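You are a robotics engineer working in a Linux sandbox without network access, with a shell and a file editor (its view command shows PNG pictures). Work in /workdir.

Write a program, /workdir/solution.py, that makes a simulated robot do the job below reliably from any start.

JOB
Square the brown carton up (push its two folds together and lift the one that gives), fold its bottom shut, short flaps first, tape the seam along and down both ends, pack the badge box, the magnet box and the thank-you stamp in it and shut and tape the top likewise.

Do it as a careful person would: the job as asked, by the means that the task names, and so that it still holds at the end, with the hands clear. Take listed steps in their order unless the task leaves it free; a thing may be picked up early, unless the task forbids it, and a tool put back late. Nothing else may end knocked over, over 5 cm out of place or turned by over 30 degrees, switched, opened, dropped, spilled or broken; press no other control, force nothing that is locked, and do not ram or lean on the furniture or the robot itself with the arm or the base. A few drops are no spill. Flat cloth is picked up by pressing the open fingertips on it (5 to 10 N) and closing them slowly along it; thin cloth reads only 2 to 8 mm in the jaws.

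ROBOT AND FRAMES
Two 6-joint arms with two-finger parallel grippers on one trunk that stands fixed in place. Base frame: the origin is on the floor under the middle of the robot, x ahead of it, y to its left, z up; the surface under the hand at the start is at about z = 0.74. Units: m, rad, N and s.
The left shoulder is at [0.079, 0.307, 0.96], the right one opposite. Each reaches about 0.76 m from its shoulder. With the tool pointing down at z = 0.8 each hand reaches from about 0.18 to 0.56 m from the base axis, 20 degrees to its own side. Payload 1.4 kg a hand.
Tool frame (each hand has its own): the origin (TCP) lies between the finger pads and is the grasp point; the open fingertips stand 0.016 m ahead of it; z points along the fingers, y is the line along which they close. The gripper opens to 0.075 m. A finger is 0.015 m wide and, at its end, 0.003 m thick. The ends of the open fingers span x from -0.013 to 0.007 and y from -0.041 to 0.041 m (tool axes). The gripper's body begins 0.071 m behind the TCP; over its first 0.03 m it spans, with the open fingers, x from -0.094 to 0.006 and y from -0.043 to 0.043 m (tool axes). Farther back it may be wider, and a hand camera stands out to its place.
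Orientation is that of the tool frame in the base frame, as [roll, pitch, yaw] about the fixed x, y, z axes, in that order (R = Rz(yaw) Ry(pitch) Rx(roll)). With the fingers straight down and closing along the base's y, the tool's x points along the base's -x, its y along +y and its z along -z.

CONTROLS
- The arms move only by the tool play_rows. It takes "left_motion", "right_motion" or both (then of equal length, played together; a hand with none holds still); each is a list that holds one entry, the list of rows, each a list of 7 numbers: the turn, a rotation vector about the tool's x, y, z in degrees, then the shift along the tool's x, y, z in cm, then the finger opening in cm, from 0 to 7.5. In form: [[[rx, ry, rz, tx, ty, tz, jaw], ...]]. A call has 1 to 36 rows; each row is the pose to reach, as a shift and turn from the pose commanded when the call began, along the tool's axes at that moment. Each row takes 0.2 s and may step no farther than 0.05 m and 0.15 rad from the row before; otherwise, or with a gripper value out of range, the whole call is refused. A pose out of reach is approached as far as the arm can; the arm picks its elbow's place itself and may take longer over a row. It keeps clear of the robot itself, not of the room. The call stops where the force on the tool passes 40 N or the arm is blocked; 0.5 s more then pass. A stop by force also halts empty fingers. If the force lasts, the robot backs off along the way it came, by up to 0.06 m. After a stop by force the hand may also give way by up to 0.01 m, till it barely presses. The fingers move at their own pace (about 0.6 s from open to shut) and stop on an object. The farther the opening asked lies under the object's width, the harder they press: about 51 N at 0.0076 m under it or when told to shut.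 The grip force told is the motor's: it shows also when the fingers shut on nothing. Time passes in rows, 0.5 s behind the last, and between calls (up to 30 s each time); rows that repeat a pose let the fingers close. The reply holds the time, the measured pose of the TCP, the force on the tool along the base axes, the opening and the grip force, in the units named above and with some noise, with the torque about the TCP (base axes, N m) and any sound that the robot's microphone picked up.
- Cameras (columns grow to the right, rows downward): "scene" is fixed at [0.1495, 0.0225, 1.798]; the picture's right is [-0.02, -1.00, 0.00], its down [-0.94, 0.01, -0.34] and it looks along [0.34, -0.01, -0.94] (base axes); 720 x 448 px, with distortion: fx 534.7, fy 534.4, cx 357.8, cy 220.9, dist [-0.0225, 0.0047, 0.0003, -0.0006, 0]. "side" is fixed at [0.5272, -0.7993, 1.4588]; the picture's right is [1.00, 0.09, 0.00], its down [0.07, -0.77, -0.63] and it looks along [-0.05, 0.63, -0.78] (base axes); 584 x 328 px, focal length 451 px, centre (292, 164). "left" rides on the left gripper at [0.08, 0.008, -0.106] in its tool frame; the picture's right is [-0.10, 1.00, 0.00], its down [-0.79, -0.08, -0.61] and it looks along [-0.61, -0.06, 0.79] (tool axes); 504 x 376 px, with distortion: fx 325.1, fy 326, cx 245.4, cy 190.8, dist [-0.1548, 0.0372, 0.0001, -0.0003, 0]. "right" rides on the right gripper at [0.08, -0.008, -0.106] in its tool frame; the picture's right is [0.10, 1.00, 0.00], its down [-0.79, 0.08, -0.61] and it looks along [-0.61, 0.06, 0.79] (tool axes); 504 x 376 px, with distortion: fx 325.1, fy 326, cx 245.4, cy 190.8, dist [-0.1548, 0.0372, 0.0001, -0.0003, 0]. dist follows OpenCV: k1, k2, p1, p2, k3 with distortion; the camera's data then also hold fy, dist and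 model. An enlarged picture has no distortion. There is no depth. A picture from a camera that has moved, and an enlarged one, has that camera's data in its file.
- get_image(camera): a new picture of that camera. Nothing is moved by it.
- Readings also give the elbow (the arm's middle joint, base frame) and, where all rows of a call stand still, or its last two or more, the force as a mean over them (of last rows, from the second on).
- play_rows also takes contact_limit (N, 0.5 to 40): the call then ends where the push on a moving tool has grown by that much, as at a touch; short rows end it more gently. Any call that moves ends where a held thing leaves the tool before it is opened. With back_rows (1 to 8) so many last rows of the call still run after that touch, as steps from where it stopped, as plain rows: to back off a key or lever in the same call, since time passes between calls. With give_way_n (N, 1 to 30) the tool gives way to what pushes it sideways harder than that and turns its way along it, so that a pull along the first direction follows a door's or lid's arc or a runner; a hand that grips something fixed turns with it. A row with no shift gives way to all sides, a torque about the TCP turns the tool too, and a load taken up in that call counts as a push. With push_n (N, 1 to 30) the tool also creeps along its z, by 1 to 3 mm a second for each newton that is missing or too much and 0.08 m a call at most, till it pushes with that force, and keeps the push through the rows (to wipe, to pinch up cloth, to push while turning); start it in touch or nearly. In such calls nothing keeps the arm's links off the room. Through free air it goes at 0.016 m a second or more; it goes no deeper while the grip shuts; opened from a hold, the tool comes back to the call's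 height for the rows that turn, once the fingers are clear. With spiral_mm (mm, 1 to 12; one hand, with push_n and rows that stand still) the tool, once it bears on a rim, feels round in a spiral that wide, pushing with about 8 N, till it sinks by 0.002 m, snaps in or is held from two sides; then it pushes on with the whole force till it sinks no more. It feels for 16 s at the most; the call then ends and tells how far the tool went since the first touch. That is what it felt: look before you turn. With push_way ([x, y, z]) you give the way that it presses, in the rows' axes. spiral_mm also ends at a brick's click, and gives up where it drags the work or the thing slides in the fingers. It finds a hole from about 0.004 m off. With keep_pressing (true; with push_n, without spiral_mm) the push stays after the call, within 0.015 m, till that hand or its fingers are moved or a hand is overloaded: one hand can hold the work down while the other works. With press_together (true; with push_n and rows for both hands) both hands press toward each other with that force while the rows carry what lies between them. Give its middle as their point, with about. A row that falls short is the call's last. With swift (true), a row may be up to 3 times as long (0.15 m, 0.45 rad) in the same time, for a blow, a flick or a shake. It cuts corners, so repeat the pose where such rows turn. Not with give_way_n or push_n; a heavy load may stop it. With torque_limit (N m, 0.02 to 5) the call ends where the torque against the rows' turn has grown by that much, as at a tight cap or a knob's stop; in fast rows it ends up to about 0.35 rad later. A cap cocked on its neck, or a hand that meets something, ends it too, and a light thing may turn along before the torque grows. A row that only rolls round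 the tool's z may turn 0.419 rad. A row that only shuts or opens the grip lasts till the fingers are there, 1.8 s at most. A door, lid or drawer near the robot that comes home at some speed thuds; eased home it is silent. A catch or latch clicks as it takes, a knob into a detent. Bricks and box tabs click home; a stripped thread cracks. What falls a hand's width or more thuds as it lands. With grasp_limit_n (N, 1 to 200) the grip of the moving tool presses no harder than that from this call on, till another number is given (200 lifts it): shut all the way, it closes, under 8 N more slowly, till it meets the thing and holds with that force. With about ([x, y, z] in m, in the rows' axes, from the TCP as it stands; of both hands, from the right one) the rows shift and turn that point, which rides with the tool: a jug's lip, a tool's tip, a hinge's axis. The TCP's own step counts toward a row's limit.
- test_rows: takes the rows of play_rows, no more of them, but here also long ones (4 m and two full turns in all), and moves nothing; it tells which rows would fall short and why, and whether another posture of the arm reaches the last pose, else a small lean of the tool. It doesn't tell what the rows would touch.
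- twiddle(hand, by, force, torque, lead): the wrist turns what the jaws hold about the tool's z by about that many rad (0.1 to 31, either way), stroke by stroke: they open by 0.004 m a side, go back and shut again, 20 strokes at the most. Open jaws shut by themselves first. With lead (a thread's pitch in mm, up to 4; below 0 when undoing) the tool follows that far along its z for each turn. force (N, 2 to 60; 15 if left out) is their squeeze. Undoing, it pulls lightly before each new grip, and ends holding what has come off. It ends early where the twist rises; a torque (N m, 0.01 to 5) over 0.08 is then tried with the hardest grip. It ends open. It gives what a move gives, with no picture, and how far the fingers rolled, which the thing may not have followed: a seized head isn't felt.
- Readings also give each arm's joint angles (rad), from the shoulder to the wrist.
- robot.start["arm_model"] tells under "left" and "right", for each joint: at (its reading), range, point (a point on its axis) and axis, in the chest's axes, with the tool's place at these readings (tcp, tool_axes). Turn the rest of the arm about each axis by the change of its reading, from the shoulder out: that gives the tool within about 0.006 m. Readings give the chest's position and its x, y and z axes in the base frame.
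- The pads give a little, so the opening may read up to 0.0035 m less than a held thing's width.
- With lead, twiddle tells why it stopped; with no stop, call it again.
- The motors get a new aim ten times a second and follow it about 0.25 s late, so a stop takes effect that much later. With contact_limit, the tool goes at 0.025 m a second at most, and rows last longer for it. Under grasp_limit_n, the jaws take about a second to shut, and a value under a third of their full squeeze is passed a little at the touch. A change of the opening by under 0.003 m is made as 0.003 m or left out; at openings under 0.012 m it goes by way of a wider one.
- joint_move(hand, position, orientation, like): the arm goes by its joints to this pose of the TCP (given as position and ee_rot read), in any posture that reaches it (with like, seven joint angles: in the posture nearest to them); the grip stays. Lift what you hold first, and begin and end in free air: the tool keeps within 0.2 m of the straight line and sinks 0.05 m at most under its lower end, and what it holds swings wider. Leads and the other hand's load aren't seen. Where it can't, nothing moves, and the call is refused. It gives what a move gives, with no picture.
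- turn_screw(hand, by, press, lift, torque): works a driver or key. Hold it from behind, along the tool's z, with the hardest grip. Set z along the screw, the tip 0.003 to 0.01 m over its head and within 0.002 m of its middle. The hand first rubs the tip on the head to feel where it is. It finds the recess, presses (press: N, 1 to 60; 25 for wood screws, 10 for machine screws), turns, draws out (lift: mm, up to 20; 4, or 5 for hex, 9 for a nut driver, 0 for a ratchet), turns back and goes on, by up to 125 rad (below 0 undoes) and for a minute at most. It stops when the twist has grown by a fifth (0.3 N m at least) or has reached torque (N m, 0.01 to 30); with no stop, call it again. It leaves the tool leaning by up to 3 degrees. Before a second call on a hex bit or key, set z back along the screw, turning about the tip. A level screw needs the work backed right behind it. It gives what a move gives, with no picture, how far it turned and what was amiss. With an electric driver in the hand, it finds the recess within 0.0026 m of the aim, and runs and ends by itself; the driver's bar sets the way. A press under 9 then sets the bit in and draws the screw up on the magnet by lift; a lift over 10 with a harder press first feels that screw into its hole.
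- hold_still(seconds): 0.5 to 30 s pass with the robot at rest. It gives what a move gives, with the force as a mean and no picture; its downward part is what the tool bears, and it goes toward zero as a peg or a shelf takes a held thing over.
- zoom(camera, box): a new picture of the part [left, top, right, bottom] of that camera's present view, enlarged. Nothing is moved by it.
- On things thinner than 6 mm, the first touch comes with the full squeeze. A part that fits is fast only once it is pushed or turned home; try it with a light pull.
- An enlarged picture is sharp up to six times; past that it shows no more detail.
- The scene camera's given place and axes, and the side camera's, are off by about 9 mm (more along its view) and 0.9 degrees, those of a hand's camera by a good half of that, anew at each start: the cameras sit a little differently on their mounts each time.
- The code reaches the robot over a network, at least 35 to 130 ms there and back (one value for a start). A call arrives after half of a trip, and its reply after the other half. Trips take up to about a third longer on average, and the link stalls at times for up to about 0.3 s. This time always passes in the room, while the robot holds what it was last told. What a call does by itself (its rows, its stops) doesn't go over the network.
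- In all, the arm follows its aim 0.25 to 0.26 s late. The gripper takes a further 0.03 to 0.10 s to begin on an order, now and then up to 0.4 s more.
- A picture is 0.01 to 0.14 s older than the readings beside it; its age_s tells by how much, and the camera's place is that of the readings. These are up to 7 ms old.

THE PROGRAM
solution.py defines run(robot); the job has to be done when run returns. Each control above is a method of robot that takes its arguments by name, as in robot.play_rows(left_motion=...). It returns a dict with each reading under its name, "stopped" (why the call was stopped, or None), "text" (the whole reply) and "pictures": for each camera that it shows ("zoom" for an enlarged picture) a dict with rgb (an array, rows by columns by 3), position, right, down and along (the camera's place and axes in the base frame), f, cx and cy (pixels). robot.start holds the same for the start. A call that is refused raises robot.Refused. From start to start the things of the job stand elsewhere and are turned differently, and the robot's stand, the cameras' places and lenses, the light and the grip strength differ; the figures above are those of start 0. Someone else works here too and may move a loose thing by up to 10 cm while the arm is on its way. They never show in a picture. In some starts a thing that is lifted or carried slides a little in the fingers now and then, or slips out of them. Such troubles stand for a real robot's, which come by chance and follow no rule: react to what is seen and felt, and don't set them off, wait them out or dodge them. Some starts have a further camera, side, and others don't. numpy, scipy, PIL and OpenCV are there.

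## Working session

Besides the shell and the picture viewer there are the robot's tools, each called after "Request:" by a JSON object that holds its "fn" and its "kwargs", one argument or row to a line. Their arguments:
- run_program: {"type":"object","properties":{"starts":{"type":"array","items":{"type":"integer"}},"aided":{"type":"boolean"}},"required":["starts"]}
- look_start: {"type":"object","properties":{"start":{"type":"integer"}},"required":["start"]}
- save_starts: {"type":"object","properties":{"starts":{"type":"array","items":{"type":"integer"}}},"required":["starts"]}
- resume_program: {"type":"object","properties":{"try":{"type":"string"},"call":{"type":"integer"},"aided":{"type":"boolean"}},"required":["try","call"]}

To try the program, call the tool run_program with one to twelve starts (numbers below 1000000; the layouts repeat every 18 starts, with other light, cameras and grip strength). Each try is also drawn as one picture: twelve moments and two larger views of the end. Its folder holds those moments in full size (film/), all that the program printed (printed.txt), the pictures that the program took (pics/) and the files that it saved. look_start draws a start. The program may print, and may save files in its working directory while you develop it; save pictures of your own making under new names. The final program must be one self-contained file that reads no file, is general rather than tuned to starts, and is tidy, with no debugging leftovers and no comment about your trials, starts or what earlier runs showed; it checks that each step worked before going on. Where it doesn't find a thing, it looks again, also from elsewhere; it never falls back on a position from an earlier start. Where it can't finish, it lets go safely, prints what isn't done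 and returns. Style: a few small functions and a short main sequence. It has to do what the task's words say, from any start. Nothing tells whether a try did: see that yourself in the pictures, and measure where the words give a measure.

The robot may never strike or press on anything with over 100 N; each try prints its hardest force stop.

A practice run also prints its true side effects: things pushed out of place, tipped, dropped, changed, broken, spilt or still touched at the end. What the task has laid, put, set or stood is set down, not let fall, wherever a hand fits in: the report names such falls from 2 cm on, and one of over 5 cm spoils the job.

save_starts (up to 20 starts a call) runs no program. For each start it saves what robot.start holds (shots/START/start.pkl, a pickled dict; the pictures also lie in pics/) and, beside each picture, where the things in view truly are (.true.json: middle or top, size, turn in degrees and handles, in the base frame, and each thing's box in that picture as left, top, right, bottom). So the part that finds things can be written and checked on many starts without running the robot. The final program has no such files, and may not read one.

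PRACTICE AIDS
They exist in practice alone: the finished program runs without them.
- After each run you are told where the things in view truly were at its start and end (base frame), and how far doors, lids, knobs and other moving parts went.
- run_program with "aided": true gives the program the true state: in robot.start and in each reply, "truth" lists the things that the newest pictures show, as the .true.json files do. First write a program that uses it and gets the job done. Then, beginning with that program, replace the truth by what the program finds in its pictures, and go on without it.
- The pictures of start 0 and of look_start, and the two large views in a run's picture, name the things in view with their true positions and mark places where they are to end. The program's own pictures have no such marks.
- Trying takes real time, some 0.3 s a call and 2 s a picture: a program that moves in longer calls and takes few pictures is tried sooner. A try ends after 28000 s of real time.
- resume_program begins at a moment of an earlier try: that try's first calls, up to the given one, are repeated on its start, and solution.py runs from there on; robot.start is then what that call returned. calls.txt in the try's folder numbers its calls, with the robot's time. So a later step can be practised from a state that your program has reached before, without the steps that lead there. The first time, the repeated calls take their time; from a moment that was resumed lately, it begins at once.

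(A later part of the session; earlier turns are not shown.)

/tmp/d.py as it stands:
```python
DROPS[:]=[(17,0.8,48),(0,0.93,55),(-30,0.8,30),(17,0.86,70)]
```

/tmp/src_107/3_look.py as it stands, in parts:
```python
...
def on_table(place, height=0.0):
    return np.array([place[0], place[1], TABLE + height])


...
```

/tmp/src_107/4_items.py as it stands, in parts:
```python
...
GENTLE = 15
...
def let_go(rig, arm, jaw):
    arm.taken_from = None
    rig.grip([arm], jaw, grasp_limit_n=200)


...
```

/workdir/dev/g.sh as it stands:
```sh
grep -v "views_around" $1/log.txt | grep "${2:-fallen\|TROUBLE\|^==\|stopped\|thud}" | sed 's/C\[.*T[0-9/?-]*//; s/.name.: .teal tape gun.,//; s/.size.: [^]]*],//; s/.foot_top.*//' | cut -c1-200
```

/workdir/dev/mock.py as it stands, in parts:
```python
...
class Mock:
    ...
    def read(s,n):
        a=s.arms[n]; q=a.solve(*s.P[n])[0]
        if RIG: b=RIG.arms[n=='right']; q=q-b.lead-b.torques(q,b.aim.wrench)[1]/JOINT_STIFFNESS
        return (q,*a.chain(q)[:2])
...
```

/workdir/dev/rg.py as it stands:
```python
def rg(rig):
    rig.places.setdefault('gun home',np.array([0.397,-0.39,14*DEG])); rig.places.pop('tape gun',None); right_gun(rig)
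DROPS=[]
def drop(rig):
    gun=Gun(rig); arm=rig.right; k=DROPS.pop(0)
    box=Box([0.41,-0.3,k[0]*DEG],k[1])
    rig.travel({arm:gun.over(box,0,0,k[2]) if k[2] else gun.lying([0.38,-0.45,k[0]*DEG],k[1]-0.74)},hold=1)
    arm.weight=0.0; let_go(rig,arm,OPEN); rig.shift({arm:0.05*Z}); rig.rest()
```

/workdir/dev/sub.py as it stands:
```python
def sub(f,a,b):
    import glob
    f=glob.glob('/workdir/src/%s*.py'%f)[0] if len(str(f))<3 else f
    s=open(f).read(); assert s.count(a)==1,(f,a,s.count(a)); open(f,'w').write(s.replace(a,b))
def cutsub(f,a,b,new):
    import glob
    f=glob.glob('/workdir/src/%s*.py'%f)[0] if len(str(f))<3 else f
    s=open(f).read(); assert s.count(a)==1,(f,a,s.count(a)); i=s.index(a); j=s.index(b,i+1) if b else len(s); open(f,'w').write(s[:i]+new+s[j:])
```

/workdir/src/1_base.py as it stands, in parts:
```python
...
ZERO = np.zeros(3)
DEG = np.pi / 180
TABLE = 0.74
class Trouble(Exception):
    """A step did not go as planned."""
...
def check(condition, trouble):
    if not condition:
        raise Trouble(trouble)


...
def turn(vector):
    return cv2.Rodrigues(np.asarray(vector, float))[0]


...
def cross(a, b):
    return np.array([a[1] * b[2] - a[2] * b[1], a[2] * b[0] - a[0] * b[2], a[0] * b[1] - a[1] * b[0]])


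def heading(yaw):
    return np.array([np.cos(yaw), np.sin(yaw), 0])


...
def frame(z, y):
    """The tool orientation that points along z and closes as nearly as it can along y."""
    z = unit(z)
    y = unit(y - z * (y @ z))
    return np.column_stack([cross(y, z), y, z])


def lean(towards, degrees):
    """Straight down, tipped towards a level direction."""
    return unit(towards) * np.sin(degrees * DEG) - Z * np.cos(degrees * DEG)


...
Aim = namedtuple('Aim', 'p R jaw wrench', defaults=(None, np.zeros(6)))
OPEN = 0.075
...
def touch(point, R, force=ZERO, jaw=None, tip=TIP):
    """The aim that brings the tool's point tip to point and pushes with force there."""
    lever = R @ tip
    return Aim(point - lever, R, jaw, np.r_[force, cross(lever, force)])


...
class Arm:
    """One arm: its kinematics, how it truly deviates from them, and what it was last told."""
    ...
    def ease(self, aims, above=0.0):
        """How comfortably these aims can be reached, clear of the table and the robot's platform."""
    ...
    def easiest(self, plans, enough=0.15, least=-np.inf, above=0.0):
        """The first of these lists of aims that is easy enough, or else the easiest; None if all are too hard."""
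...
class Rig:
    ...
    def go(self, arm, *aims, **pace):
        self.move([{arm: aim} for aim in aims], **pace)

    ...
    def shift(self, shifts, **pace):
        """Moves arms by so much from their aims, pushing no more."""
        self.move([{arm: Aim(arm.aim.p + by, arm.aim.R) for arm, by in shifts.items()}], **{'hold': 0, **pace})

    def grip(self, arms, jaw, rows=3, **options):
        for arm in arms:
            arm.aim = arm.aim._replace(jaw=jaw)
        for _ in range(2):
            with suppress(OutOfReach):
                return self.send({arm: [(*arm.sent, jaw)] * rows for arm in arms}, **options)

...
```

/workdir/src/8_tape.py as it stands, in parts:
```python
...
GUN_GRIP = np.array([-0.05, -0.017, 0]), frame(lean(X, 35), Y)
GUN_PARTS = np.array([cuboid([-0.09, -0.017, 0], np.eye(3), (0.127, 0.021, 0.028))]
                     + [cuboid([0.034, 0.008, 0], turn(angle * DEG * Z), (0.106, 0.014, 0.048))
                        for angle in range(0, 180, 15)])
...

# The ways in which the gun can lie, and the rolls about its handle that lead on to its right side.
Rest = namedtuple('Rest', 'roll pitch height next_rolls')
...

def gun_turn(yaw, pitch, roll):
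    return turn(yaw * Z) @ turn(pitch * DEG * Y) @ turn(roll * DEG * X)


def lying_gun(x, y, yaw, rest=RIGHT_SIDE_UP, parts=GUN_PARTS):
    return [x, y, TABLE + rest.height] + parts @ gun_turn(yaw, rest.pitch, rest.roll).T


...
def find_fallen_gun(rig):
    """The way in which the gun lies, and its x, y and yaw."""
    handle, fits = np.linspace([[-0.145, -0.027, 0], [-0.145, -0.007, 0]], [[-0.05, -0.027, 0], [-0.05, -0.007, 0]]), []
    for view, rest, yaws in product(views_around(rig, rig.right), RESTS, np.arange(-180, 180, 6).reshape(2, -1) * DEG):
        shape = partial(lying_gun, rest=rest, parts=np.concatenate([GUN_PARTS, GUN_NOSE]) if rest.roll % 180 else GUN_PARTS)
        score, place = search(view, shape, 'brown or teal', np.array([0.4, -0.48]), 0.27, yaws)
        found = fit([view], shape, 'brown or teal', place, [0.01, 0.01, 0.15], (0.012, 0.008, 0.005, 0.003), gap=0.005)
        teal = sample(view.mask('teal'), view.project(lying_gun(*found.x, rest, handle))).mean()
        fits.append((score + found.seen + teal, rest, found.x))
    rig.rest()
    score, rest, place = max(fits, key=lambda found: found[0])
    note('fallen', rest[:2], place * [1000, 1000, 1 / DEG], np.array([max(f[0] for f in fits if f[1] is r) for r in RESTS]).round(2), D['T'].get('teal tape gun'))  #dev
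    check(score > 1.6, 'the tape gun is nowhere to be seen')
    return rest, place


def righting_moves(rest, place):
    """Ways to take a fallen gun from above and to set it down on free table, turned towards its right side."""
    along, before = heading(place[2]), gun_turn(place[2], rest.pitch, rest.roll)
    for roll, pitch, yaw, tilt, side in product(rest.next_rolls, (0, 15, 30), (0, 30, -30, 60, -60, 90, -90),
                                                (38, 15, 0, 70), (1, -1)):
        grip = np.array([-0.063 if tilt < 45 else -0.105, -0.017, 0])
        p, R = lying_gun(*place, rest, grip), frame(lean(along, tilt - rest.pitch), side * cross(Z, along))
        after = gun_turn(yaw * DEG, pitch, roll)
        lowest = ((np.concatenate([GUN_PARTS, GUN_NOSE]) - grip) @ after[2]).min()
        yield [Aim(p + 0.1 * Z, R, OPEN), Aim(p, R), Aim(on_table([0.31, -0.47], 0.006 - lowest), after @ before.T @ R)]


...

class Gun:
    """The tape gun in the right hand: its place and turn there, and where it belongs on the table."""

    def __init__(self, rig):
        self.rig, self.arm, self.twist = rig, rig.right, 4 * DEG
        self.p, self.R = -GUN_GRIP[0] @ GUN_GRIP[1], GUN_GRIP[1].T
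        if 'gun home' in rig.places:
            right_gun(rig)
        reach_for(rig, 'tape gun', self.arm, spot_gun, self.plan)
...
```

```bash
cd /workdir && dev/g.sh runs/112_start46
```

```text
== rg #203 311s 
  fallen (180, -3) [ 228.278 -437.38    84.189] [1.91 1.61 2.5  1.54 1.49] { 'centre': [0.228, -0.441, 0.768],  'yaw': 85.0, 'tilt': 174, 
#221 375s put_back |r[340 -463 833] e[16 -1 7]7d F[0 -1 -4] g22  stopped:stopped in row 6 (right hand): the arm was blocked (forearm on something outside); the commanded pose is now the measured one t
  TROUBLE rg stopped in row 6 (right hand): the arm was blocked (forearm on something outside); the commanded pose is now the measured one
#235 396s rest  stopped:stopped in row 19 (right hand): the held thing left the tool; the commanded pose is now the measured one heard:thud
  TROUBLE rg stopped in row 19 (right hand): the held thing left the tool; the commanded pose is now the measured one
== FAILED rg
```

```bash
cd /workdir && dev/g.sh runs/112_start46 "^#2[123]" | tail -22; dev/g.sh runs/111_start46 "put_back" | head
```

```text
#218 366s right_gun |r[223 -503 847] e[18 -5 -1]2d F[0 0 -4] g22 
#219 371s put_back |r[338 -455 954] e[15 6 -19]20d F[1 -1 -3] g22 q[-66 33 125 89 10 92] dq[4 1 -2 -18 0 0] sent[-70 32 127 88 8 90] 
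#220 373s put_back |r[339 -462 847] e[16 0 -7]4d F[1 3 -3] g22 
#221 375s put_back |r[340 -463 833] e[16 -1 7]7d F[0 -1 -4] g22  stopped:stopped in row 6 (right hand): the arm was blocked (forearm on something outside); the commanded pose is now the measured one t
#222 376s put_back |r[339 -463 835] e[16 -1 9]4d F[1 -2 -5] g22  the right forearm leant on something, up to 8 N:
#223 376s put_back |r[340 -463 835] e[0 -1 0]1d F[1 0 -3] g22  the right forearm leant on something, up to 6 N:
#224 378s let_go |r[340 -463 835] e[0 -1 1]2d F[0 0 -3] g22 
#225 379s withdraw |r[339 -461 836] e[-1 2 0]1d F[-2 -2 -6] g22 
#226 380s withdraw |r[323 -472 851] e[0 2 -5]1d F[1 0 -7] g22 
#227 382s withdraw |r[325 -471 957] e[2 2 -22]21d F[0 -2 -6] g22 q[-71 32 123 89 13 87] dq[1 0 1 -19 0 -2] sent[-71 30 123 88 12 85] 
#228 383s back_off |r[325 -471 957] e[2 2 -22]21d F[0 -2 -5] g22 q[-71 33 123 89 13 87] dq[1 0 1 -19 0 -2] sent[-71 30 123 88 12 85] 
#229 384s put_back |r[323 -459 953] e[-1 3 -20]19d F[-2 -3 -6] g22 q[-70 32 127 89 11 92] dq[0 0 0 -18 2 -1] sent[-70 29 127 88 8 90] 
#230 386s put_back |r[322 -463 849] e[-2 -1 -5]1d F[0 1 -3] g22 
#231 388s put_back |r[322 -464 832] e[-2 -2 6]1d F[-2 2 0] g22  the right forearm leant on something, up to 14 N:
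#232 389s put_back |r[322 -464 832] e[-2 -2 8]2d F[0 3 2] g22  the right forearm leant on something, up to 24 N:
#233 390s let_go |r[322 -464 832] e[-2 -2 8]2d F[0 2 4] g50  the right forearm leant on something, up to 24 N:
#234 391s put_back |r[322 -459 890] e[-2 3 -14]3d F[0 -1 -6] g51 q[-70 47 127 86 10 96] dq[0 1 1 -8 0 2] sent[-70 45 127 88 9 94]  the right forearm leant on something, up to 24 N:
#235 396s rest  stopped:stopped in row 19 (right hand): the held thing left the tool; the commanded pose is now the measured one heard:thud
#236 397s rest 
#237 397s rest |r[293 -331 974] e[0 0 0]0d F[0 0 0] g50 
#238 398s let_go |r[293 -331 974] e[0 0 0]0d F[-1 0 0] g50 
#239 400s let_go |r[293 -331 974] e[0 0 0]0d F[0 -1 -1] g60 
#219 370s put_back |r[316 -498 917] e[-26 -30 -93]94d F[0 -2 5] g22 q[-61 -3 129 24 41 -29] dq[0 21 -20 31 27 63] sent[-63 -5 131 22 41 -36] 
#220 375s put_back |r[360 -467 1023] e[15 -2 5]2d F[0 -3 -4] g22 q[-59 -21 149 -17 14 -85] dq[2 3 0 -11 0 7] sent[-61 -27 149 -13 11 -95] 
#221 377s put_back |r[359 -464 900] e[14 1 3]3d F[-1 -2 -2] g22 q[-59 13 164 -64 13 -87] dq[2 6 -1 -11 -1 5] sent[-62 8 165 -60 11 -95] 
#222 379s put_back |r[359 -461 874] e[14 4 5]4d F[-2 -1 -2] g22 q[-59 26 164 -79 13 -86] dq[3 5 -1 -12 -1 6] sent[-62 20 166 -73 11 -95] 
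#223 380s put_back |r[357 -458 863] e[12 7 -4]3d F[-1 -1 2] g22 q[-59 27 165 -77 14 -85] dq[3 5 -1 -10 0 7] sent[-62 23 167 -69 13 -92] 
#225 383s put_back |r[359 -460 950] e[14 5 3]2d F[1 1 -2] g50 q[-58 -7 161 -43 14 -84] dq[3 4 1 -12 0 7] sent[-61 -12 159 -29 13 -91] 
```

```bash
cd /workdir && python3 - <<'E'
exec(open('dev/sub.py').read())
F='src/8_tape.py'
cutsub(F,"# The ways in which the gun can lie","def gun_turn",'''Rest = namedtuple('Rest', 'roll pitch height')
RIGHT_SIDE_UP, UPSIDE_DOWN = Rest(0, 0, 0.029), Rest(180, -3, 0.027)
ON_EDGE = Rest(90, -6, 0.047), Rest(-90, -21, 0.049), Rest(-90, 48, 0.087)
RESTS = RIGHT_SIDE_UP, UPSIDE_DOWN, *ON_EDGE


''')
sub(F,"if rest.roll % 180 else GUN_PARTS","if rest in ON_EDGE else GUN_PARTS")
cutsub(F,"def righting_moves","class Gun:",'''def topple_gun(rig, rest, place):
    """Tips the gun off its edge, onto its side plate."""
    arm, hub = rig.right, gun_turn(place[2], rest.pitch, rest.roll)[:, 2]
    top = on_table(lying_gun(*place, rest, np.array([0.034, 0.008, 0])), 0.092)
    outwards = (top - arm.shoulder) * [1, 1, 0]
    way = arm.easiest(([touch(top + out * hub + up * Z, frame(lean(outwards, tilt), cross(Z, outwards)), jaw=0)
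                        for out, up in ((0.06, 0.13), (0.06, 0), (0, 0.008), (-0.045, 0.008), (-0.045, 0.13))]
                       for tilt in (0, 15, 30, 45)), 0.1, 0.0)
    check(way, 'the tape gun is out of reach')
    rig.travel({arm: way[0]})
    rig.go(arm, *way[1:], step=0.012)


def turn_gun(rig, rest, place):
    """Lifts the gun by the end of its handle, so loosely that it swings down, and lays it down right side up."""
    arm, across = rig.right, gun_turn(place[2], 0, rest.roll)[:, 1]
    end = lying_gun(*place, rest, np.array([-0.135, -0.017, 0]))

    def ways():
        for yaw, side, low, high in product(np.radians([0, 25, -25, 50, -50]), (1, -1), *[(0, 20, -20, 40, -40)] * 2):
            R, lifted = (frame(lean(heading(place[2]), tilt), side * across) for tilt in (low, high))
            arc = [Aim(on_table([0.38, -0.48], height) + ahead * heading(yaw),
                       frame(lean(heading(yaw), 15 + 70 * height), side * heading(yaw + np.pi / 2)))
                   for ahead, height in ((0.13, 0.32), (0.13, 0.285), (0.06, 0.275), (-0.03, 0.23), (-0.1, 0.13), (-0.11, 0.031))]
            yield [Aim(end + 0.1 * Z, R, OPEN), Aim(end, R), Aim(on_table(end, 0.32), lifted), *arc]

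    way = arm.easiest(ways(), 0.08, -0.03, above=0.005)
    check(way, 'the tape gun is out of reach')
    rig.travel({arm: way[0]})
    rig.go(arm, way[1], step=0.015)
    rig.grip([arm], 0, rows=5, grasp_limit_n=GENTLE)
    check(0.015 < arm.gap < 0.035, 'the tape gun is not in the fingers')
    arm.taken_from, arm.weight, arm.weight_at = way[-1], 4.0, ZERO
    rig.go(arm, way[2], step=0.02, hold=0)
    rig.travel({arm: way[3]}, hold=2)
    rig.go(arm, *way[4:], step=0.015)
    arm.weight = 0.0
    let_go(rig, arm, OPEN)
    rig.shift({arm: 0.08 * Z})


def right_gun(rig):
    """Sees to it that the gun lies right side up and handy again after a mishap."""
    for _ in range(5):
        rest, place = find_fallen_gun(rig)
        grasp = Aim(lying_gun(*place, rest, GUN_GRIP[0]), turn(place[2] * Z) @ GUN_GRIP[1])
        if rest is RIGHT_SIDE_UP and abs(place[2]) < 65 * DEG and rig.right.ease([grasp]) > 0.02:
            rig.places['tape gun'] = place
            return
        (topple_gun if rest in ON_EDGE else turn_gun)(rig, rest, place)
    raise Trouble('the tape gun could not be righted')


''')
E
cat > /tmp/a.py <<'E'
exec(open('/workdir/dev/off2.py').read())
class Stop(Exception): pass
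class R_:
    right=Arm('right',-1)
    def travel(s,*a,**k): raise Stop
rng=np.random.default_rng(0)
for rest in RESTS:
    out=[]; t=time.time()
    cases=[(0.228,-0.437,84*DEG),(0.247,-0.371,39*DEG),(0.385,-0.542,-73*DEG)]+[(rng.uniform(0.27,0.5),rng.uniform(-0.6,-0.3),rng.uniform(-3.14,3.14)) for _ in range(20)]
    for pl in cases:
        try: (topple_gun if rest in ON_EDGE else turn_gun)(R_(),rest,np.array(pl))
        except Stop: out.append('ok')
        except Trouble: out.append(str(np.round(pl,2)))
    print(rest[:2],*out,round(time.time()-t))
E
python3 /tmp/a.py
```

```text
(0, 0) ok [ 0.25 -0.37  0.68] ok ok ok ok [ 0.49 -0.36 -3.12] [ 0.47 -0.59  1.44] [ 0.31 -0.34  0.26] ok [ 0.3  -0.4   0.92] ok [ 0.5  -0.39  0.94] ok ok ok ok ok [ 0.47 -0.53  0.77] ok ok ok [ 0.45 -0.53 -2.81] 13
(180, -3) ok [ 0.25 -0.37  0.68] ok ok ok [ 0.32 -0.32 -0.85] ok ok ok [ 0.49 -0.46  1.62] ok ok [ 0.48 -0.57  1.44] [ 0.48 -0.31 -3.05] ok ok [ 0.46 -0.46 -1.68] [ 0.45 -0.32 -1.47] ok [ 0.28 -0.38  0.72] ok [ 0.44 -0.45  2.69] ok 10
(90, -6) ok ok ok ok ok ok ok ok ok ok ok ok ok ok ok ok ok ok ok ok ok ok ok 0
(-90, -21) ok ok ok ok ok ok ok ok ok ok ok ok ok ok ok ok ok ok ok ok ok ok ok 0
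(-90, 48) ok ok ok ok ok ok ok ok ok ok ok ok ok ok ok ok ok ok ok ok ok ok ok 0
```

```bash
cd /workdir && python3 - <<'E'
exec(open('dev/sub.py').read())
F='src/8_tape.py'
sub(F,"end = lying_gun(*place, rest, np.array([-0.135, -0.017, 0]))","end, middle = lying_gun(*place, rest, np.array([-0.11, -0.017, 0])), np.array([0.38, -0.48, TABLE])")
sub(F,"Aim(on_table([0.38, -0.48], height) + ahead * heading(yaw),","Aim(middle + ahead * heading(yaw) + height * Z,")
sub(F,"((0.13, 0.32), (0.13, 0.285), (0.06, 0.275), (-0.03, 0.23), (-0.1, 0.13), (-0.11, 0.031))","((0.13, 0.3), (0.13, 0.26), (0.06, 0.25), (-0.02, 0.21), (-0.08, 0.12), (-0.09, 0.031))")
sub(F,"Aim(on_table(end, 0.32), lifted)","Aim(on_table(0.7 * end + 0.3 * middle, 0.3), lifted)")
E
python3 /tmp/a.py | head -2; ./mk.py -r 109:46 tape -s "rg drop1 rg1 drop2 rg2 drop3 rg3 drop4 rg4" -t 2 dev/rg.py /tmp/d.py
```

```text
(0, 0) ok ok ok ok ok ok ok [ 0.47 -0.59  1.44] ok ok ok ok [ 0.5  -0.39  0.94] ok ok ok ok ok [ 0.47 -0.53  0.77] ok ok ok ok 11
(180, -3) ok [ 0.25 -0.37  0.68] ok ok ok ok ok ok ok ok ok ok ok ok ok ok [ 0.46 -0.46 -1.68] [ 0.45 -0.32 -1.47] ok ok ok ok ok 7
109_start46 call 203
```

Request:
{"fn": "resume_program", "kwargs": {
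  "try": "109_start46",
  "call": 222,
  "aided": true
}}

```text
start 46: the program ran to its end; ended at 757 s after 201 calls; force stops 0; side effects: none; picture: runs/113_start46/film.png
truly, at the start (base frame, m): brown carton middle [0.362, 0.053, 0.742], turned -65.0 degrees; badge box middle [0.246, 0.251, 0.755], turned 80.0 degrees; brown carton inside top [0.321, 0.034, 0.818], turned -65.0 degrees; magnet box middle [0.365, 0.293, 0.757], turned 99.0 degrees; thank-you stamp middle [0.577, 0.172, 0.752], turned -45.0 degrees; brown carton front bottom flap middle [0.281, 0.016, 0.742], turned to 0.0 degrees (shut 90.0, open 0.0); brown carton left bottom flap middle [0.27, 0.049, 0.748], turned to 0.0 degrees (shut 90.0, open 0.0); brown carton back bottom flap middle [0.345, -0.12, 0.751], turned to 0.0 degrees (shut 90.0, open 0.0); brown carton left wall middle [0.347, 0.085, 0.748], turned to 2.0 degrees (shut 90.0, open 0.0); brown carton back wall middle [0.425, -0.083, 0.751], turned to 178.0 degrees (shut 90.0, open 0.0); brown carton right bottom flap middle [0.363, -0.15, 0.744], turned to -0.0 degrees (shut 90.0, open 0.0); brown carton left top flap middle [0.424, 0.121, 0.748], turned to 0.0 degrees (shut 90.0, open 0.0); brown carton front top flap middle [0.442, 0.091, 0.742], turned to 0.0 degrees (shut 90.0, open 0.0); brown carton back top flap middle [0.506, -0.045, 0.751], turned to 0.0 degrees (shut 90.0, open 0.0); teal tape gun middle [0.409, -0.388, 0.769], turned 14.0 degrees
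truly, at the end (base frame, m): brown carton middle [0.347, 0.076, 0.866], turned -168.0 degrees; badge box middle [0.413, 0.326, 0.755], turned 0.0 degrees; brown carton inside top [0.364, 0.001, 0.911], turned -168.0 degrees; magnet box middle [0.307, 0.326, 0.757], turned 180.0 degrees; thank-you stamp middle [0.508, 0.327, 0.752], turned 0.0 degrees; teal tape gun middle [0.298, -0.232, 0.767], turned 48.0 degrees; brown carton front bottom flap middle [0.353, 0.05, 0.944], turned to 44.7 degrees (shut 90.0, open 0.0); brown carton back bottom flap middle [0.368, -0.049, 0.944], turned to 45.0 degrees (shut 90.0, open 0.0); brown carton back wall middle [0.373, -0.075, 0.866], turned to 92.6 degrees (shut 90.0, open 0.0); brown carton right bottom flap middle [0.288, -0.017, 0.908], turned to 98.4 degrees (shut 90.0, open 0.0); brown carton right wall middle [0.251, -0.023, 0.866], turned to 87.4 degrees (shut 90.0, open 0.0); brown carton left bottom flap middle [0.433, 0.017, 0.907], turned to 98.8 degrees (shut 90.0, open 0.0); brown carton back top flap middle [0.373, -0.075, 0.778], turned to 0.8 degrees (shut 90.0, open 0.0); brown carton front top flap middle [0.348, 0.075, 0.778], turned to 1.3 degrees (shut 90.0, open 0.0); brown carton left wall middle [0.47, 0.024, 0.866], turned to 87.4 degrees (shut 90.0, open 0.0)
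truly, parts that move: brown carton front bottom flap turns from 90 (shut) to 0 (open) degrees: 0 at the start, 0 to 44.8 on the way, 44.7 at the end; brown carton left bottom flap turns from 90 (shut) to 0 (open) degrees: 0 at the start, 0 to 99.1 on the way, 98.8 at the end; brown carton back bottom flap turns from 90 (shut) to 0 (open) degrees: 0 at the start, 0 to 45.3 on the way, 45 at the end; brown carton left wall turns from 90 (shut) to 0 (open) degrees: 2 at the start, 2 to 87.4 on the way, 87.4 at the end; brown carton back wall turns from 90 (shut) to 0 (open) degrees: 178 at the start, 92.6 to 178 on the way, 92.6 at the end; brown carton right bottom flap turns from 90 (shut) to 0 (open) degrees: -0 at the start, -0 to 98.6 on the way, 98.4 at the end; brown carton left top flap turns from 90 (shut) to 0 (open) degrees: 0 at the start, 0 to 0 on the way, 0 at the end; brown carton front top flap turns from 90 (shut) to 0 (open) degrees: 0 at the start, 0 to 1.3 on the way, 1.3 at the end
drop: right hand out of reach, approached as far as the arm can
drop: stopped in row 7 (right hand): the held thing left the tool; the commanded pose is now the measured one
drop: the tape gun is not in the fingers
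```

```bash
cd /workdir && dev/g.sh runs/113_start46 "fallen\|TROUBLE\|^==\|stopped\|thud\|leant"
```

```text
== rg #203 311s 
  fallen (180, -3) [ 228.278 -437.38    84.189] [1.83 2.5  1.61 1.54 1.49] { 'centre': [0.231, -0.441, 0.767],  'yaw': 85.0, 'tilt': 176, 
  fallen (180, -3) [ 223.622 -439.204   85.887] [1.83 2.47 1.6  1.53 1.5 ] { 'centre': [0.232, -0.441, 0.767],  'yaw': 87.0, 'tilt': 176, 
  fallen (0, 0) [ 448.628 -505.916   -4.718] [3.08 2.26 2.3  2.38 1.86] { 'centre': [0.453, -0.506, 0.769],  'yaw': -6.0, 'tilt': 0, 
== drop1 #254 459s 
  fallen (0, 0) [ 448.738 -505.839   -4.699] [3.08 2.26 2.31 2.4  1.84] { 'centre': [0.453, -0.506, 0.769],  'yaw': -6.0, 'tilt': 0, 
  TROUBLE drop right hand out of reach, approached as far as the arm can
  fallen (0, 0) [ 404.484 -391.746   14.157] [3.15 2.33 2.46 2.58 2.06] { 'centre': [0.41, -0.393, 0.769],  'yaw': 14.0, 'tilt': 0, 
#307 556s let_go |r[356 -290 1103] e[23 -9 1]12d F[0 2 -1] g75 q[-34 7 94 87 25 27] dq[0 0 0 -10 -5 0] sent[-35 8 93 88 24 27]  heard:thud
== rg1 #309 560s 
  fallen (-90, -21) [ 484.236 -314.955 -170.846] [1.95 2.03 2.1  2.65 1.04] { 'centre': [0.5, -0.311, 0.79],  'yaw': -171.0, 'tilt': 90, 
  fallen (0, 0) [ 470.503 -189.576 -182.527] [2.25 1.89 1.73 0.98 1.3 ] { 'centre': [0.486, -0.185, 0.769],  'yaw': 176.0, 'tilt': 0, 
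  fallen (0, 0) [ 393.105 -451.4     49.74 ] [3.07 2.27 2.29 2.49 2.24] { 'centre': [0.405, -0.454, 0.769],  'yaw': 49.0, 'tilt': 0, 
== drop2 #354 668s 
  fallen (0, 0) [ 393.136 -451.723   49.66 ] [3.09 2.28 2.28 2.48 2.25] { 'centre': [0.405, -0.454, 0.769],  'yaw': 49.0, 'tilt': 0, 
#372 702s drop |r[385 -383 924] e[90 -165 9]86d F[1 -2 0] g0 q[-35 -3 126 24 46 -18] dq[-13 38 -60 58 4 -116] sent[-21 -43 175 -41 40 99]  stopped:stopped in row 7 (right hand): the held thing left th
  TROUBLE drop stopped in row 7 (right hand): the held thing left the tool; the commanded pose is now the measured one
  fallen (180, -3) [ 299.064 -235.568   48.707] [1.81 2.46 1.83 1.62 0.86] { 'centre': [0.299, -0.234, 0.767],  'yaw': 48.0, 'tilt': 175, 
  TROUBLE drop the tape gun is not in the fingers
#397 748s let_go |r[208 -317 757] e[-2 -5 10]2d F[-1 0 4] g64  stopped:stopped in row 3 (right hand): the arm was blocked (hand on something outside); the commanded pose is now the measured one
== FAILED drop2
```

```bash
cd /workdir && ls src && wc -l src/* && cat fin.py && awk 'length>120 {print FILENAME": "FNR": "length}' src/*.py | head -60
```

```text
1_base.py
2_see.py
3_look.py
4_items.py
5_square.py
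6_stand.py
7_fold.py
8_tape.py
8_turn.py
8_u_pack.py
9_main.py
  382 src/1_base.py
  214 src/2_see.py
  130 src/3_look.py
  122 src/4_items.py
  119 src/5_square.py
  169 src/6_stand.py
   78 src/7_fold.py
  342 src/8_tape.py
   39 src/8_turn.py
   64 src/8_u_pack.py
   55 src/9_main.py
 1714 total
#!/usr/bin/env python3
import glob,re
src=''.join(open(f).read().strip('\n')+'\n\n\n' for f in sorted(glob.glob('src/*.py')))
src='\n'.join(l for l in src.split('\n') if not l.rstrip().endswith('#dev'))
src=re.sub(r'\n{4,}','\n\n\n',src).rstrip('\n')+'\n'
compile(src,'s','exec'); assert 'note(' not in src
open('solution.py','w').write(src); print(src.count('\n'),'lines')
src/1_base.py: 145: 122
src/1_base.py: 282: 122
src/2_see.py: 112: 123
src/4_items.py: 51: 121
src/4_items.py: 92: 121
src/6_stand.py: 61: 127
src/7_fold.py: 24: 124
src/8_tape.py: 35: 124
src/8_tape.py: 42: 168
src/8_tape.py: 70: 128
src/8_tape.py: 153: 126
src/8_tape.py: 223: 139
src/8_tape.py: 317: 125
src/9_main.py: 55: 152
```

```bash
cd /workdir && cat src/1_base.py
```

```text
"""Squares up a flat carton, folds and tapes its bottom, turns it over, packs it, and folds and tapes its top."""
from collections import namedtuple
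from contextlib import suppress
from functools import partial
from itertools import product

import cv2
import numpy as np
from scipy.spatial.transform import Rotation

X, Y, Z = np.eye(3)
ZERO = np.zeros(3)
DEG = np.pi / 180
TABLE = 0.74


class Trouble(Exception):
    """A step did not go as planned."""


class OutOfReach(Trouble):
    """An arm has stopped short of where it was sent."""


def check(condition, trouble):
    if not condition:
        raise Trouble(trouble)


# ---- geometry

def turn(vector):
    return cv2.Rodrigues(np.asarray(vector, float))[0]


def turn_of(R):
    return cv2.Rodrigues(R)[0].ravel()


def norm(vector):
    return float(np.linalg.norm(vector))


def unit(vector):
    return np.asarray(vector, float) / norm(vector)


def cross(a, b):
    return np.array([a[1] * b[2] - a[2] * b[1], a[2] * b[0] - a[0] * b[2], a[0] * b[1] - a[1] * b[0]])


def heading(yaw):
    return np.array([np.cos(yaw), np.sin(yaw), 0])


def wrap(angle, period=2 * np.pi):
    return (angle + period / 2) % period - period / 2


def frame(z, y):
    """The tool orientation that points along z and closes as nearly as it can along y."""
    z = unit(z)
    y = unit(y - z * (y @ z))
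    return np.column_stack([cross(y, z), y, z])


def lean(towards, degrees):
    """Straight down, tipped towards a level direction."""
    return unit(towards) * np.sin(degrees * DEG) - Z * np.cos(degrees * DEG)


def between(a, b, share):
    return a[0] + (b[0] - a[0]) * share, a[1] @ turn(turn_of(a[1].T @ b[1]) * share)


# ---- the arms

Aim = namedtuple('Aim', 'p R jaw wrench', defaults=(None, np.zeros(6)))
OPEN = 0.075
TIP = np.array([0, 0, 0.016])
HAND_OUTLINE = np.array([[0.1, 0, -0.106], [-0.094, 0.043, -0.071], [-0.094, -0.043, -0.071], [0.006, 0.043, -0.071],
                         [0.006, -0.043, -0.071], [-0.044, 0.04, -0.166], [-0.044, -0.04, -0.166]])
JOINT_LOW = np.array([-2.583, -1.536, 0.035, -1.536, 0.035, -2.059])
JOINT_HIGH = np.array([3.019, 2.059, 3.054, 1.536, 3.107, 2.059])
JOINT_STIFFNESS = np.array([80, 80, 80, 10, 10, 10])
JOINT_FRICTION = np.radians([0.3, 1.3, 1.0, 1.2, 0.95, 0.85])
JOINT_FLEX = np.radians([0.03, 0.05, 0.1, 0.35, 0.6, 1.3])
# How far an arm may differ from its readings: joint zeros, joint flex, shoulder place and turn, camera place and turn.
ARM_DOUBT = np.r_[np.radians([0.7, 1, 1, 3, 1.2, 2]), 0.5 * JOINT_FLEX, [0.008] * 3, [0.007] * 3, [0.004] * 3,
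                  [0.006] * 3]
WRIST = np.array([0.044, 0, 0.1663])
FLANGE = turn(-90 * DEG * X)
UPPER_ARM, FOREARM, ELBOW_BEND = 0.264, np.hypot(0.06, 0.245), np.arctan2(0.06, 0.245)


def touch(point, R, force=ZERO, jaw=None, tip=TIP):
    """The aim that brings the tool's point tip to point and pushes with force there."""
    lever = R @ tip
    return Aim(point - lever, R, jaw, np.r_[force, cross(lever, force)])


def platform_room(p, R):
    """How far a hand is clear of the robot's platform, and the way that leads out of it."""
    points = p + HAND_OUTLINE @ R.T
    rooms = np.column_stack([points[:, 0] - 0.173, np.abs(points[:, 1]) - 0.43, points[:, 2] - 0.869])
    tightest = rooms[rooms.max(1).argmin()]
    return tightest.max(), np.eye(3)[tightest.argmax()] * [1, np.sign(p[1]), 1]


class Arm:
    """One arm: its kinematics, how it truly deviates from them, and what it was last told."""

    def __init__(self, name, side):
        self.name, self.side = name, side
        self.mirror = np.diag([1.0, -side, 1.0])
        self.shoulder = np.array([0.06, 0.3 * side, 0.96])
        self.home = Aim(np.array([0.28, 0.38 * side, 1.06]), frame(lean(X, 25), Y))
        self.error = np.zeros(len(ARM_DOUBT))
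        self.weight, self.weight_at, self.taken_from = 0.0, ZERO, None
        self.lead = np.zeros(6)
        self.read = self.sent = self.aim = self.gap = None

    def chain(self, q):
        """The ideal tool pose at these joint angles, with the joints' places and axes."""
        R = turn(q[0] * Z)
        places, axes = [ZERO, 0.02 * R[:, 0]], [Z] + [R[:, 1]] * 3
        for angle, link in zip(q[1:4], ([0, 0, UPPER_ARM], [-0.06, 0, 0.245], [0, 0, 0.074])):
            R = R @ turn(angle * Y)
            places.append(places[-1] + R @ link)
        axes.append(R[:, 0])
        R = R @ turn(q[4] * X)
        axes.append(R[:, 1])
        R = self.mirror @ R @ turn(q[5] * Y) @ FLANGE @ self.mirror
        places = np.array(places + places[-1:]) @ self.mirror + self.shoulder
        return places[-1] + R @ WRIST, R, places, -self.side * np.array(axes) @ self.mirror

    def solve(self, p, R):
        """The ideal joint angles for a tool pose, and how far the arm is from full stretch, where it shakes."""
        w = self.mirror @ (p - R @ WRIST - self.shoulder)
        q1 = np.arctan2(w[1], w[0])
        M = turn(-q1 * Z) @ self.mirror @ R @ self.mirror
        q5, pitch = np.arccos(np.clip(M[1, 2], -1, 1)), (np.arctan2(M[0, 2], M[2, 2]) + 1) % (2 * np.pi) - 1
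        M = (turn(pitch * Y) @ turn(q5 * X)).T @ M @ FLANGE.T
        out, up = np.hypot(w[0], w[1]) - 0.02 - 0.074 * np.sin(pitch), w[2] - 0.074 * np.cos(pitch)
        bend = np.arccos(np.clip((out ** 2 + up ** 2 - UPPER_ARM ** 2 - FOREARM ** 2) / (2 * UPPER_ARM * FOREARM), -1, 1))
        q2 = np.arctan2(out, up) - np.arctan2(FOREARM * np.sin(bend), UPPER_ARM + FOREARM * np.cos(bend))
        q3 = bend + ELBOW_BEND
        q = np.array([q1, q2, q3, pitch - q2 - q3, q5, np.arctan2(M[0, 2], M[0, 0])])
        return q, UPPER_ARM + FOREARM - np.hypot(out, up)

    def torques(self, q, wrench):
        """Joint torques from the arm's own weight, and those that carry its load and push with wrench."""
        p, R, places, axes = self.chain(q)
        centres = np.array([ZERO, (places[1] + places[2]) / 2, (places[2] + places[3]) / 2, (places[3] + places[4]) / 2,
                            places[4] + 0.02 * R[:, 2], p + R @ [-0.03, 0, -0.09]])
        weights = 9.81 * np.array([[0], [1.2], [1.0], [0.45], [0.4], [0.7]])
        levers = np.cumsum((weights * centres)[::-1], 0)[::-1] - np.cumsum(weights[::-1], 0)[::-1] * places
        force = wrench[:3] + self.weight * Z
        moment = wrench[3:] + cross(R @ self.weight_at, self.weight * Z)
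        return (axes * np.cross(levers, -Z)).sum(1), (axes * (np.cross(p - places, force) + moment)).sum(1)

    def slack(self, q, wrench, error):
        """How far the links stand from the motors' angles."""
        own, work = self.torques(q, wrench)
        return error[:6] + (JOINT_FLEX + error[6:12]) * (own - work)

    def actual(self, q, wrench, error):
        """The true tool pose at these motor angles."""
        p, R = self.chain(q + self.slack(q, wrench, error))[:2]
        tilt = turn(error[15:18])
        return self.shoulder + error[12:15] + tilt @ (p - self.shoulder), tilt @ R

    def motors(self, aim):
        """The motor angles that truly reach an aim, and the room left to the arm's limits."""
        tilt = turn(-self.error[15:18])
        q, reach = self.solve(self.shoulder + tilt @ (aim.p - self.shoulder - self.error[12:15]), tilt @ aim.R)
        q = q - self.slack(q, aim.wrench, self.error)
        return q, min((q - JOINT_LOW).min(), (JOINT_HIGH - q).min(), 20 * (reach - 0.009))

    def ease(self, aims, above=0.0):
        """How comfortably these aims can be reached, clear of the table and the robot's platform."""
        rooms = []
        for aim in aims:
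            q, room = self.motors(aim)
            lowest = (aim.p + HAND_OUTLINE @ aim.R.T)[:, 2].min()
            rooms += [room, 8 * platform_room(*self.command(q, aim.wrench))[0], 8 * (lowest - TABLE - above)]
        return min(rooms)

    def easiest(self, plans, enough=0.15, least=-np.inf, above=0.0):
        """The first of these lists of aims that is easy enough, or else the easiest; None if all are too hard."""
        best = None
        for plan in plans:
            ease = self.ease(plan, above)
            if ease > least:
                best, least = plan, ease
            if ease >= enough:
                break
        return best

    def pose(self):
        return self.actual(self.read, self.aim.wrench, self.error)

    def point(self, tip=TIP):
        p, R = self.pose()
        return p + R @ tip

    def command(self, q, wrench):
        """The pose to ask for, so that the soft, sticky joints come to q and push with wrench."""
        q = q + self.lead + self.torques(q, wrench)[1] / JOINT_STIFFNESS
        return self.chain(np.clip(q, JOINT_LOW + 0.005, JOINT_HIGH - 0.005))[:2]

    def row(self, q, wrench, jaw):
        p, R = self.command(q, wrench)
        room, way_out = platform_room(p, R)
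        return p - min(room, 0) * way_out, R, jaw

    def rows_to(self, aim, step, swing):
        joints = np.abs(self.motors(aim)[0] - self.motors(self.aim)[0]).max()
        angle = norm(turn_of(self.aim.R.T @ aim.R))
        return int(np.ceil(max(norm(aim.p - self.aim.p) / step, angle / swing, joints / 0.2)))

    def track(self, aim, count, by_joints):
        """The rows that lead to an aim, each a little ahead of the joints' friction."""
        start, aim = self.aim, aim._replace(jaw=self.aim.jaw if aim.jaw is None else aim.jaw)
        first = previous = self.motors(start)[0]
        last, rows = self.motors(aim)[0], []
        for share in np.arange(1, count + 1) / count:
            wrench = start.wrench + (aim.wrench - start.wrench) * share
            q, room = self.motors(Aim(*between(start, aim, share), None, wrench))
            if by_joints or room < -0.05 or np.abs(q - previous).max() > 0.6:
                q = first + (last - first) * share
            self.lead = np.clip(self.lead + 6 * (q - previous), np.minimum(self.lead, -JOINT_FRICTION),
                                np.maximum(self.lead, JOINT_FRICTION))
            rows.append(self.row(q, wrench, aim.jaw))
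            previous = q
        self.aim = aim
        return rows

    def nudge(self):
        """Rows that take out what the joints' friction has left of the way to the aim."""
        q = self.motors(self.aim)[0]
        miss = q - self.read
        pull = self.lead + miss
        lead = np.where((pull * miss > 0) & (np.abs(pull) > 0.7 * JOINT_FRICTION), pull,
                        0.9 * JOINT_FRICTION * np.sign(miss))
        self.lead = np.where(np.abs(miss) > 0.12 * JOINT_FRICTION, lead, self.lead)
        return [self.row(q, self.aim.wrench, self.aim.jaw)] * 2

    def forget_aim(self):
        """Takes the place where the arm stands as its aim."""
        self.sent, self.lead = self.chain(self.read)[:2], np.zeros(6)
        self.aim = Aim(*self.actual(self.read, np.zeros(6), self.error), self.aim.jaw if self.aim else self.gap)


class Rig:
    """The robot's two arms and its cameras, and what is known of the things on the table."""

    def __init__(self, robot):
        self.robot = robot
        self.left, self.right = self.arms = Arm('left', 1), Arm('right', -1)
        self.scene_error = np.zeros(6)
        self.table_colour, self.heard, self.places = {}, [], {}
        self.upright, self.short_flaps, self.packed = False, 0, []
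        self.scene = View(robot.start['pictures']['scene'])
        self.take_in(robot.start)
        for arm in self.arms:
            arm.forget_aim()

    def take_in(self, reply):
        for arm in self.arms:
            R = Rotation.from_euler('xyz', reply[arm.name + '_ee_rot']).as_matrix()
            joints = np.array(reply[arm.name + '_joint angles'])[[0, 1, 3, 4, 5, 6]]
            solved = arm.solve(np.array(reply[arm.name + '_position']), R)[0]
            arm.read = solved if np.abs(solved - joints).max() < 0.006 else joints
            arm.gap = reply[arm.name + '_finger_gap']
        self.heard.append(str(reply.get('heard', '')))

    def send(self, plan, **options):
        """Plays rows of (position, orientation, jaw) for each arm in plan."""
        rows, last = {arm: [] for arm in plan}, {arm: arm.sent for arm in plan}
        for goals in zip(*plan.values()):
            count = 1 + int(max(max(norm(goal[0] - last[arm][0]) / 0.048, norm(turn_of(last[arm][1].T @ goal[1])) / 0.145)
                                for arm, goal in zip(plan, goals)))
            for arm, goal in zip(plan, goals):
                rows[arm] += [(*between(last[arm], goal, (i + 1) / count), goal[2]) for i in range(count)]
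                last[arm] = goal
        total = len(next(iter(rows.values())))
        for part in np.array_split(np.arange(total), -(-total // 36)):
            motions = {}
            for arm in plan:
                p0, R0 = arm.sent
                motions[arm.name + '_motion'] = [[
                    np.r_[turn_of(R0.T @ R) / DEG, 100 * R0.T @ (p - p0), np.clip(100 * jaw, 0, 7.5)].tolist()
                    for p, R, jaw in rows[arm][part[0]:part[-1] + 1]]]
                arm.sent = rows[arm][part[-1]][:2]
            reply = self.robot.play_rows(**motions, **options)
            self.take_in(reply)
            short = next((key for key in reply if 'out of reach' in key), None)
            if reply['stopped'] or short:
                for arm in self.arms if reply['stopped'] else plan:
                    arm.forget_aim()
                    with suppress(self.robot.Refused):
                        self.swing(arm, arm.aim)
                raise Trouble(reply['stopped']) if reply['stopped'] else OutOfReach(short)

    def move(self, legs, step=0.03, swing=0.1, rows=1, hold=1, by_joints=False):
        """Moves through legs, each a dict that gives some arms their next aim."""
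        plan = {arm: [] for leg in legs for arm in leg}
        for leg in legs:
            count = max(rows, *(arm.rows_to(aim, step, swing) for arm, aim in leg.items()))
            for arm in plan:
                plan[arm] += arm.track(leg.get(arm, arm.aim), count, by_joints)
        self.send({arm: rows + rows[-1:] * hold for arm, rows in plan.items()})

    def go(self, arm, *aims, **pace):
        self.move([{arm: aim} for aim in aims], **pace)

    def travel(self, *legs, hold=0):
        self.move(legs, step=0.045, swing=0.14, hold=hold, by_joints=True)

    def swing(self, arm, aim):
        """Lets the robot find its own way through free air; this also renews what the arm was last told."""
        q, arm.lead = arm.motors(aim)[0], np.zeros(6)
        p, R = arm.command(q, aim.wrench)
        reply = self.robot.joint_move(hand=arm.name, position=p.tolist(), like=np.insert(q, 2, 0).tolist(),
                                      orientation=Rotation.from_matrix(R).as_euler('xyz').tolist())
        arm.sent, arm.aim = (p, R), aim._replace(jaw=arm.aim.jaw)
        self.take_in(reply)

    def withdraw(self):
        """Stops pushing, and lifts the hands clear of whatever they were at."""
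        poses = {arm: arm.pose() for arm in self.arms if norm(arm.aim.p - arm.home.p) > 0.01}
        height = max([0.02] + [0.98 - p[2] for p, _ in poses.values()])
        for back, up in ((0, 0), (0.02, 0.02), (0.02, height)) if poses else ():
            with suppress(Trouble):
                self.move([{arm: Aim(p - back * R[:, 2] + up * Z, R) for arm, (p, R) in poses.items()}], rows=3)

    def shift(self, shifts, **pace):
        """Moves arms by so much from their aims, pushing no more."""
        self.move([{arm: Aim(arm.aim.p + by, arm.aim.R) for arm, by in shifts.items()}], **{'hold': 0, **pace})

    def grip(self, arms, jaw, rows=3, **options):
        for arm in arms:
            arm.aim = arm.aim._replace(jaw=jaw)
        for _ in range(2):
            with suppress(OutOfReach):
                return self.send({arm: [(*arm.sent, jaw)] * rows for arm in arms}, **options)

    def settle(self, arms, tolerance=0.002):
        for _ in range(2):
            plan = {arm: arm.nudge() for arm in arms if norm(arm.pose()[0] - arm.aim.p) > tolerance}
            if plan:
                self.send(plan)

    def span(self):
        return norm(self.left.point() - self.right.point())

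    def rest(self):
        """Brings the hands up and aside, out of the scene camera's way."""
        leg = {arm: arm.home for arm in self.arms if norm(arm.aim.p - arm.home.p) > 0.01}
        if leg:
            self.travel(leg)

    def look(self, arm):
        """A picture from a hand's camera."""
        view = View(self.robot.get_image(camera=arm.name)['pictures'][arm.name], self.table_colour.get(arm.name))
        self.table_colour[arm.name] = view.table
        view.ride_on(arm)
        return view

    def overview(self, point=None, size=0.5):
        """A picture from the scene camera, enlarged around point if one is given."""
        if point is None:
            picture = self.robot.get_image(camera='scene')['pictures']['scene']
        else:
            middle, half = self.scene.project(point), self.scene.K[0, 0] * size / 2 / norm(point - self.scene.p)
            box = np.clip([middle - half, middle + half], 0, self.scene.warm.shape[::-1]).ravel()
            picture = self.robot.zoom(camera='scene', box=[int(edge) for edge in box])['pictures']['zoom']
        view = View(picture, self.scene.table)
        view.p, view.R = view.placed(self.scene_error)
        return view
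```

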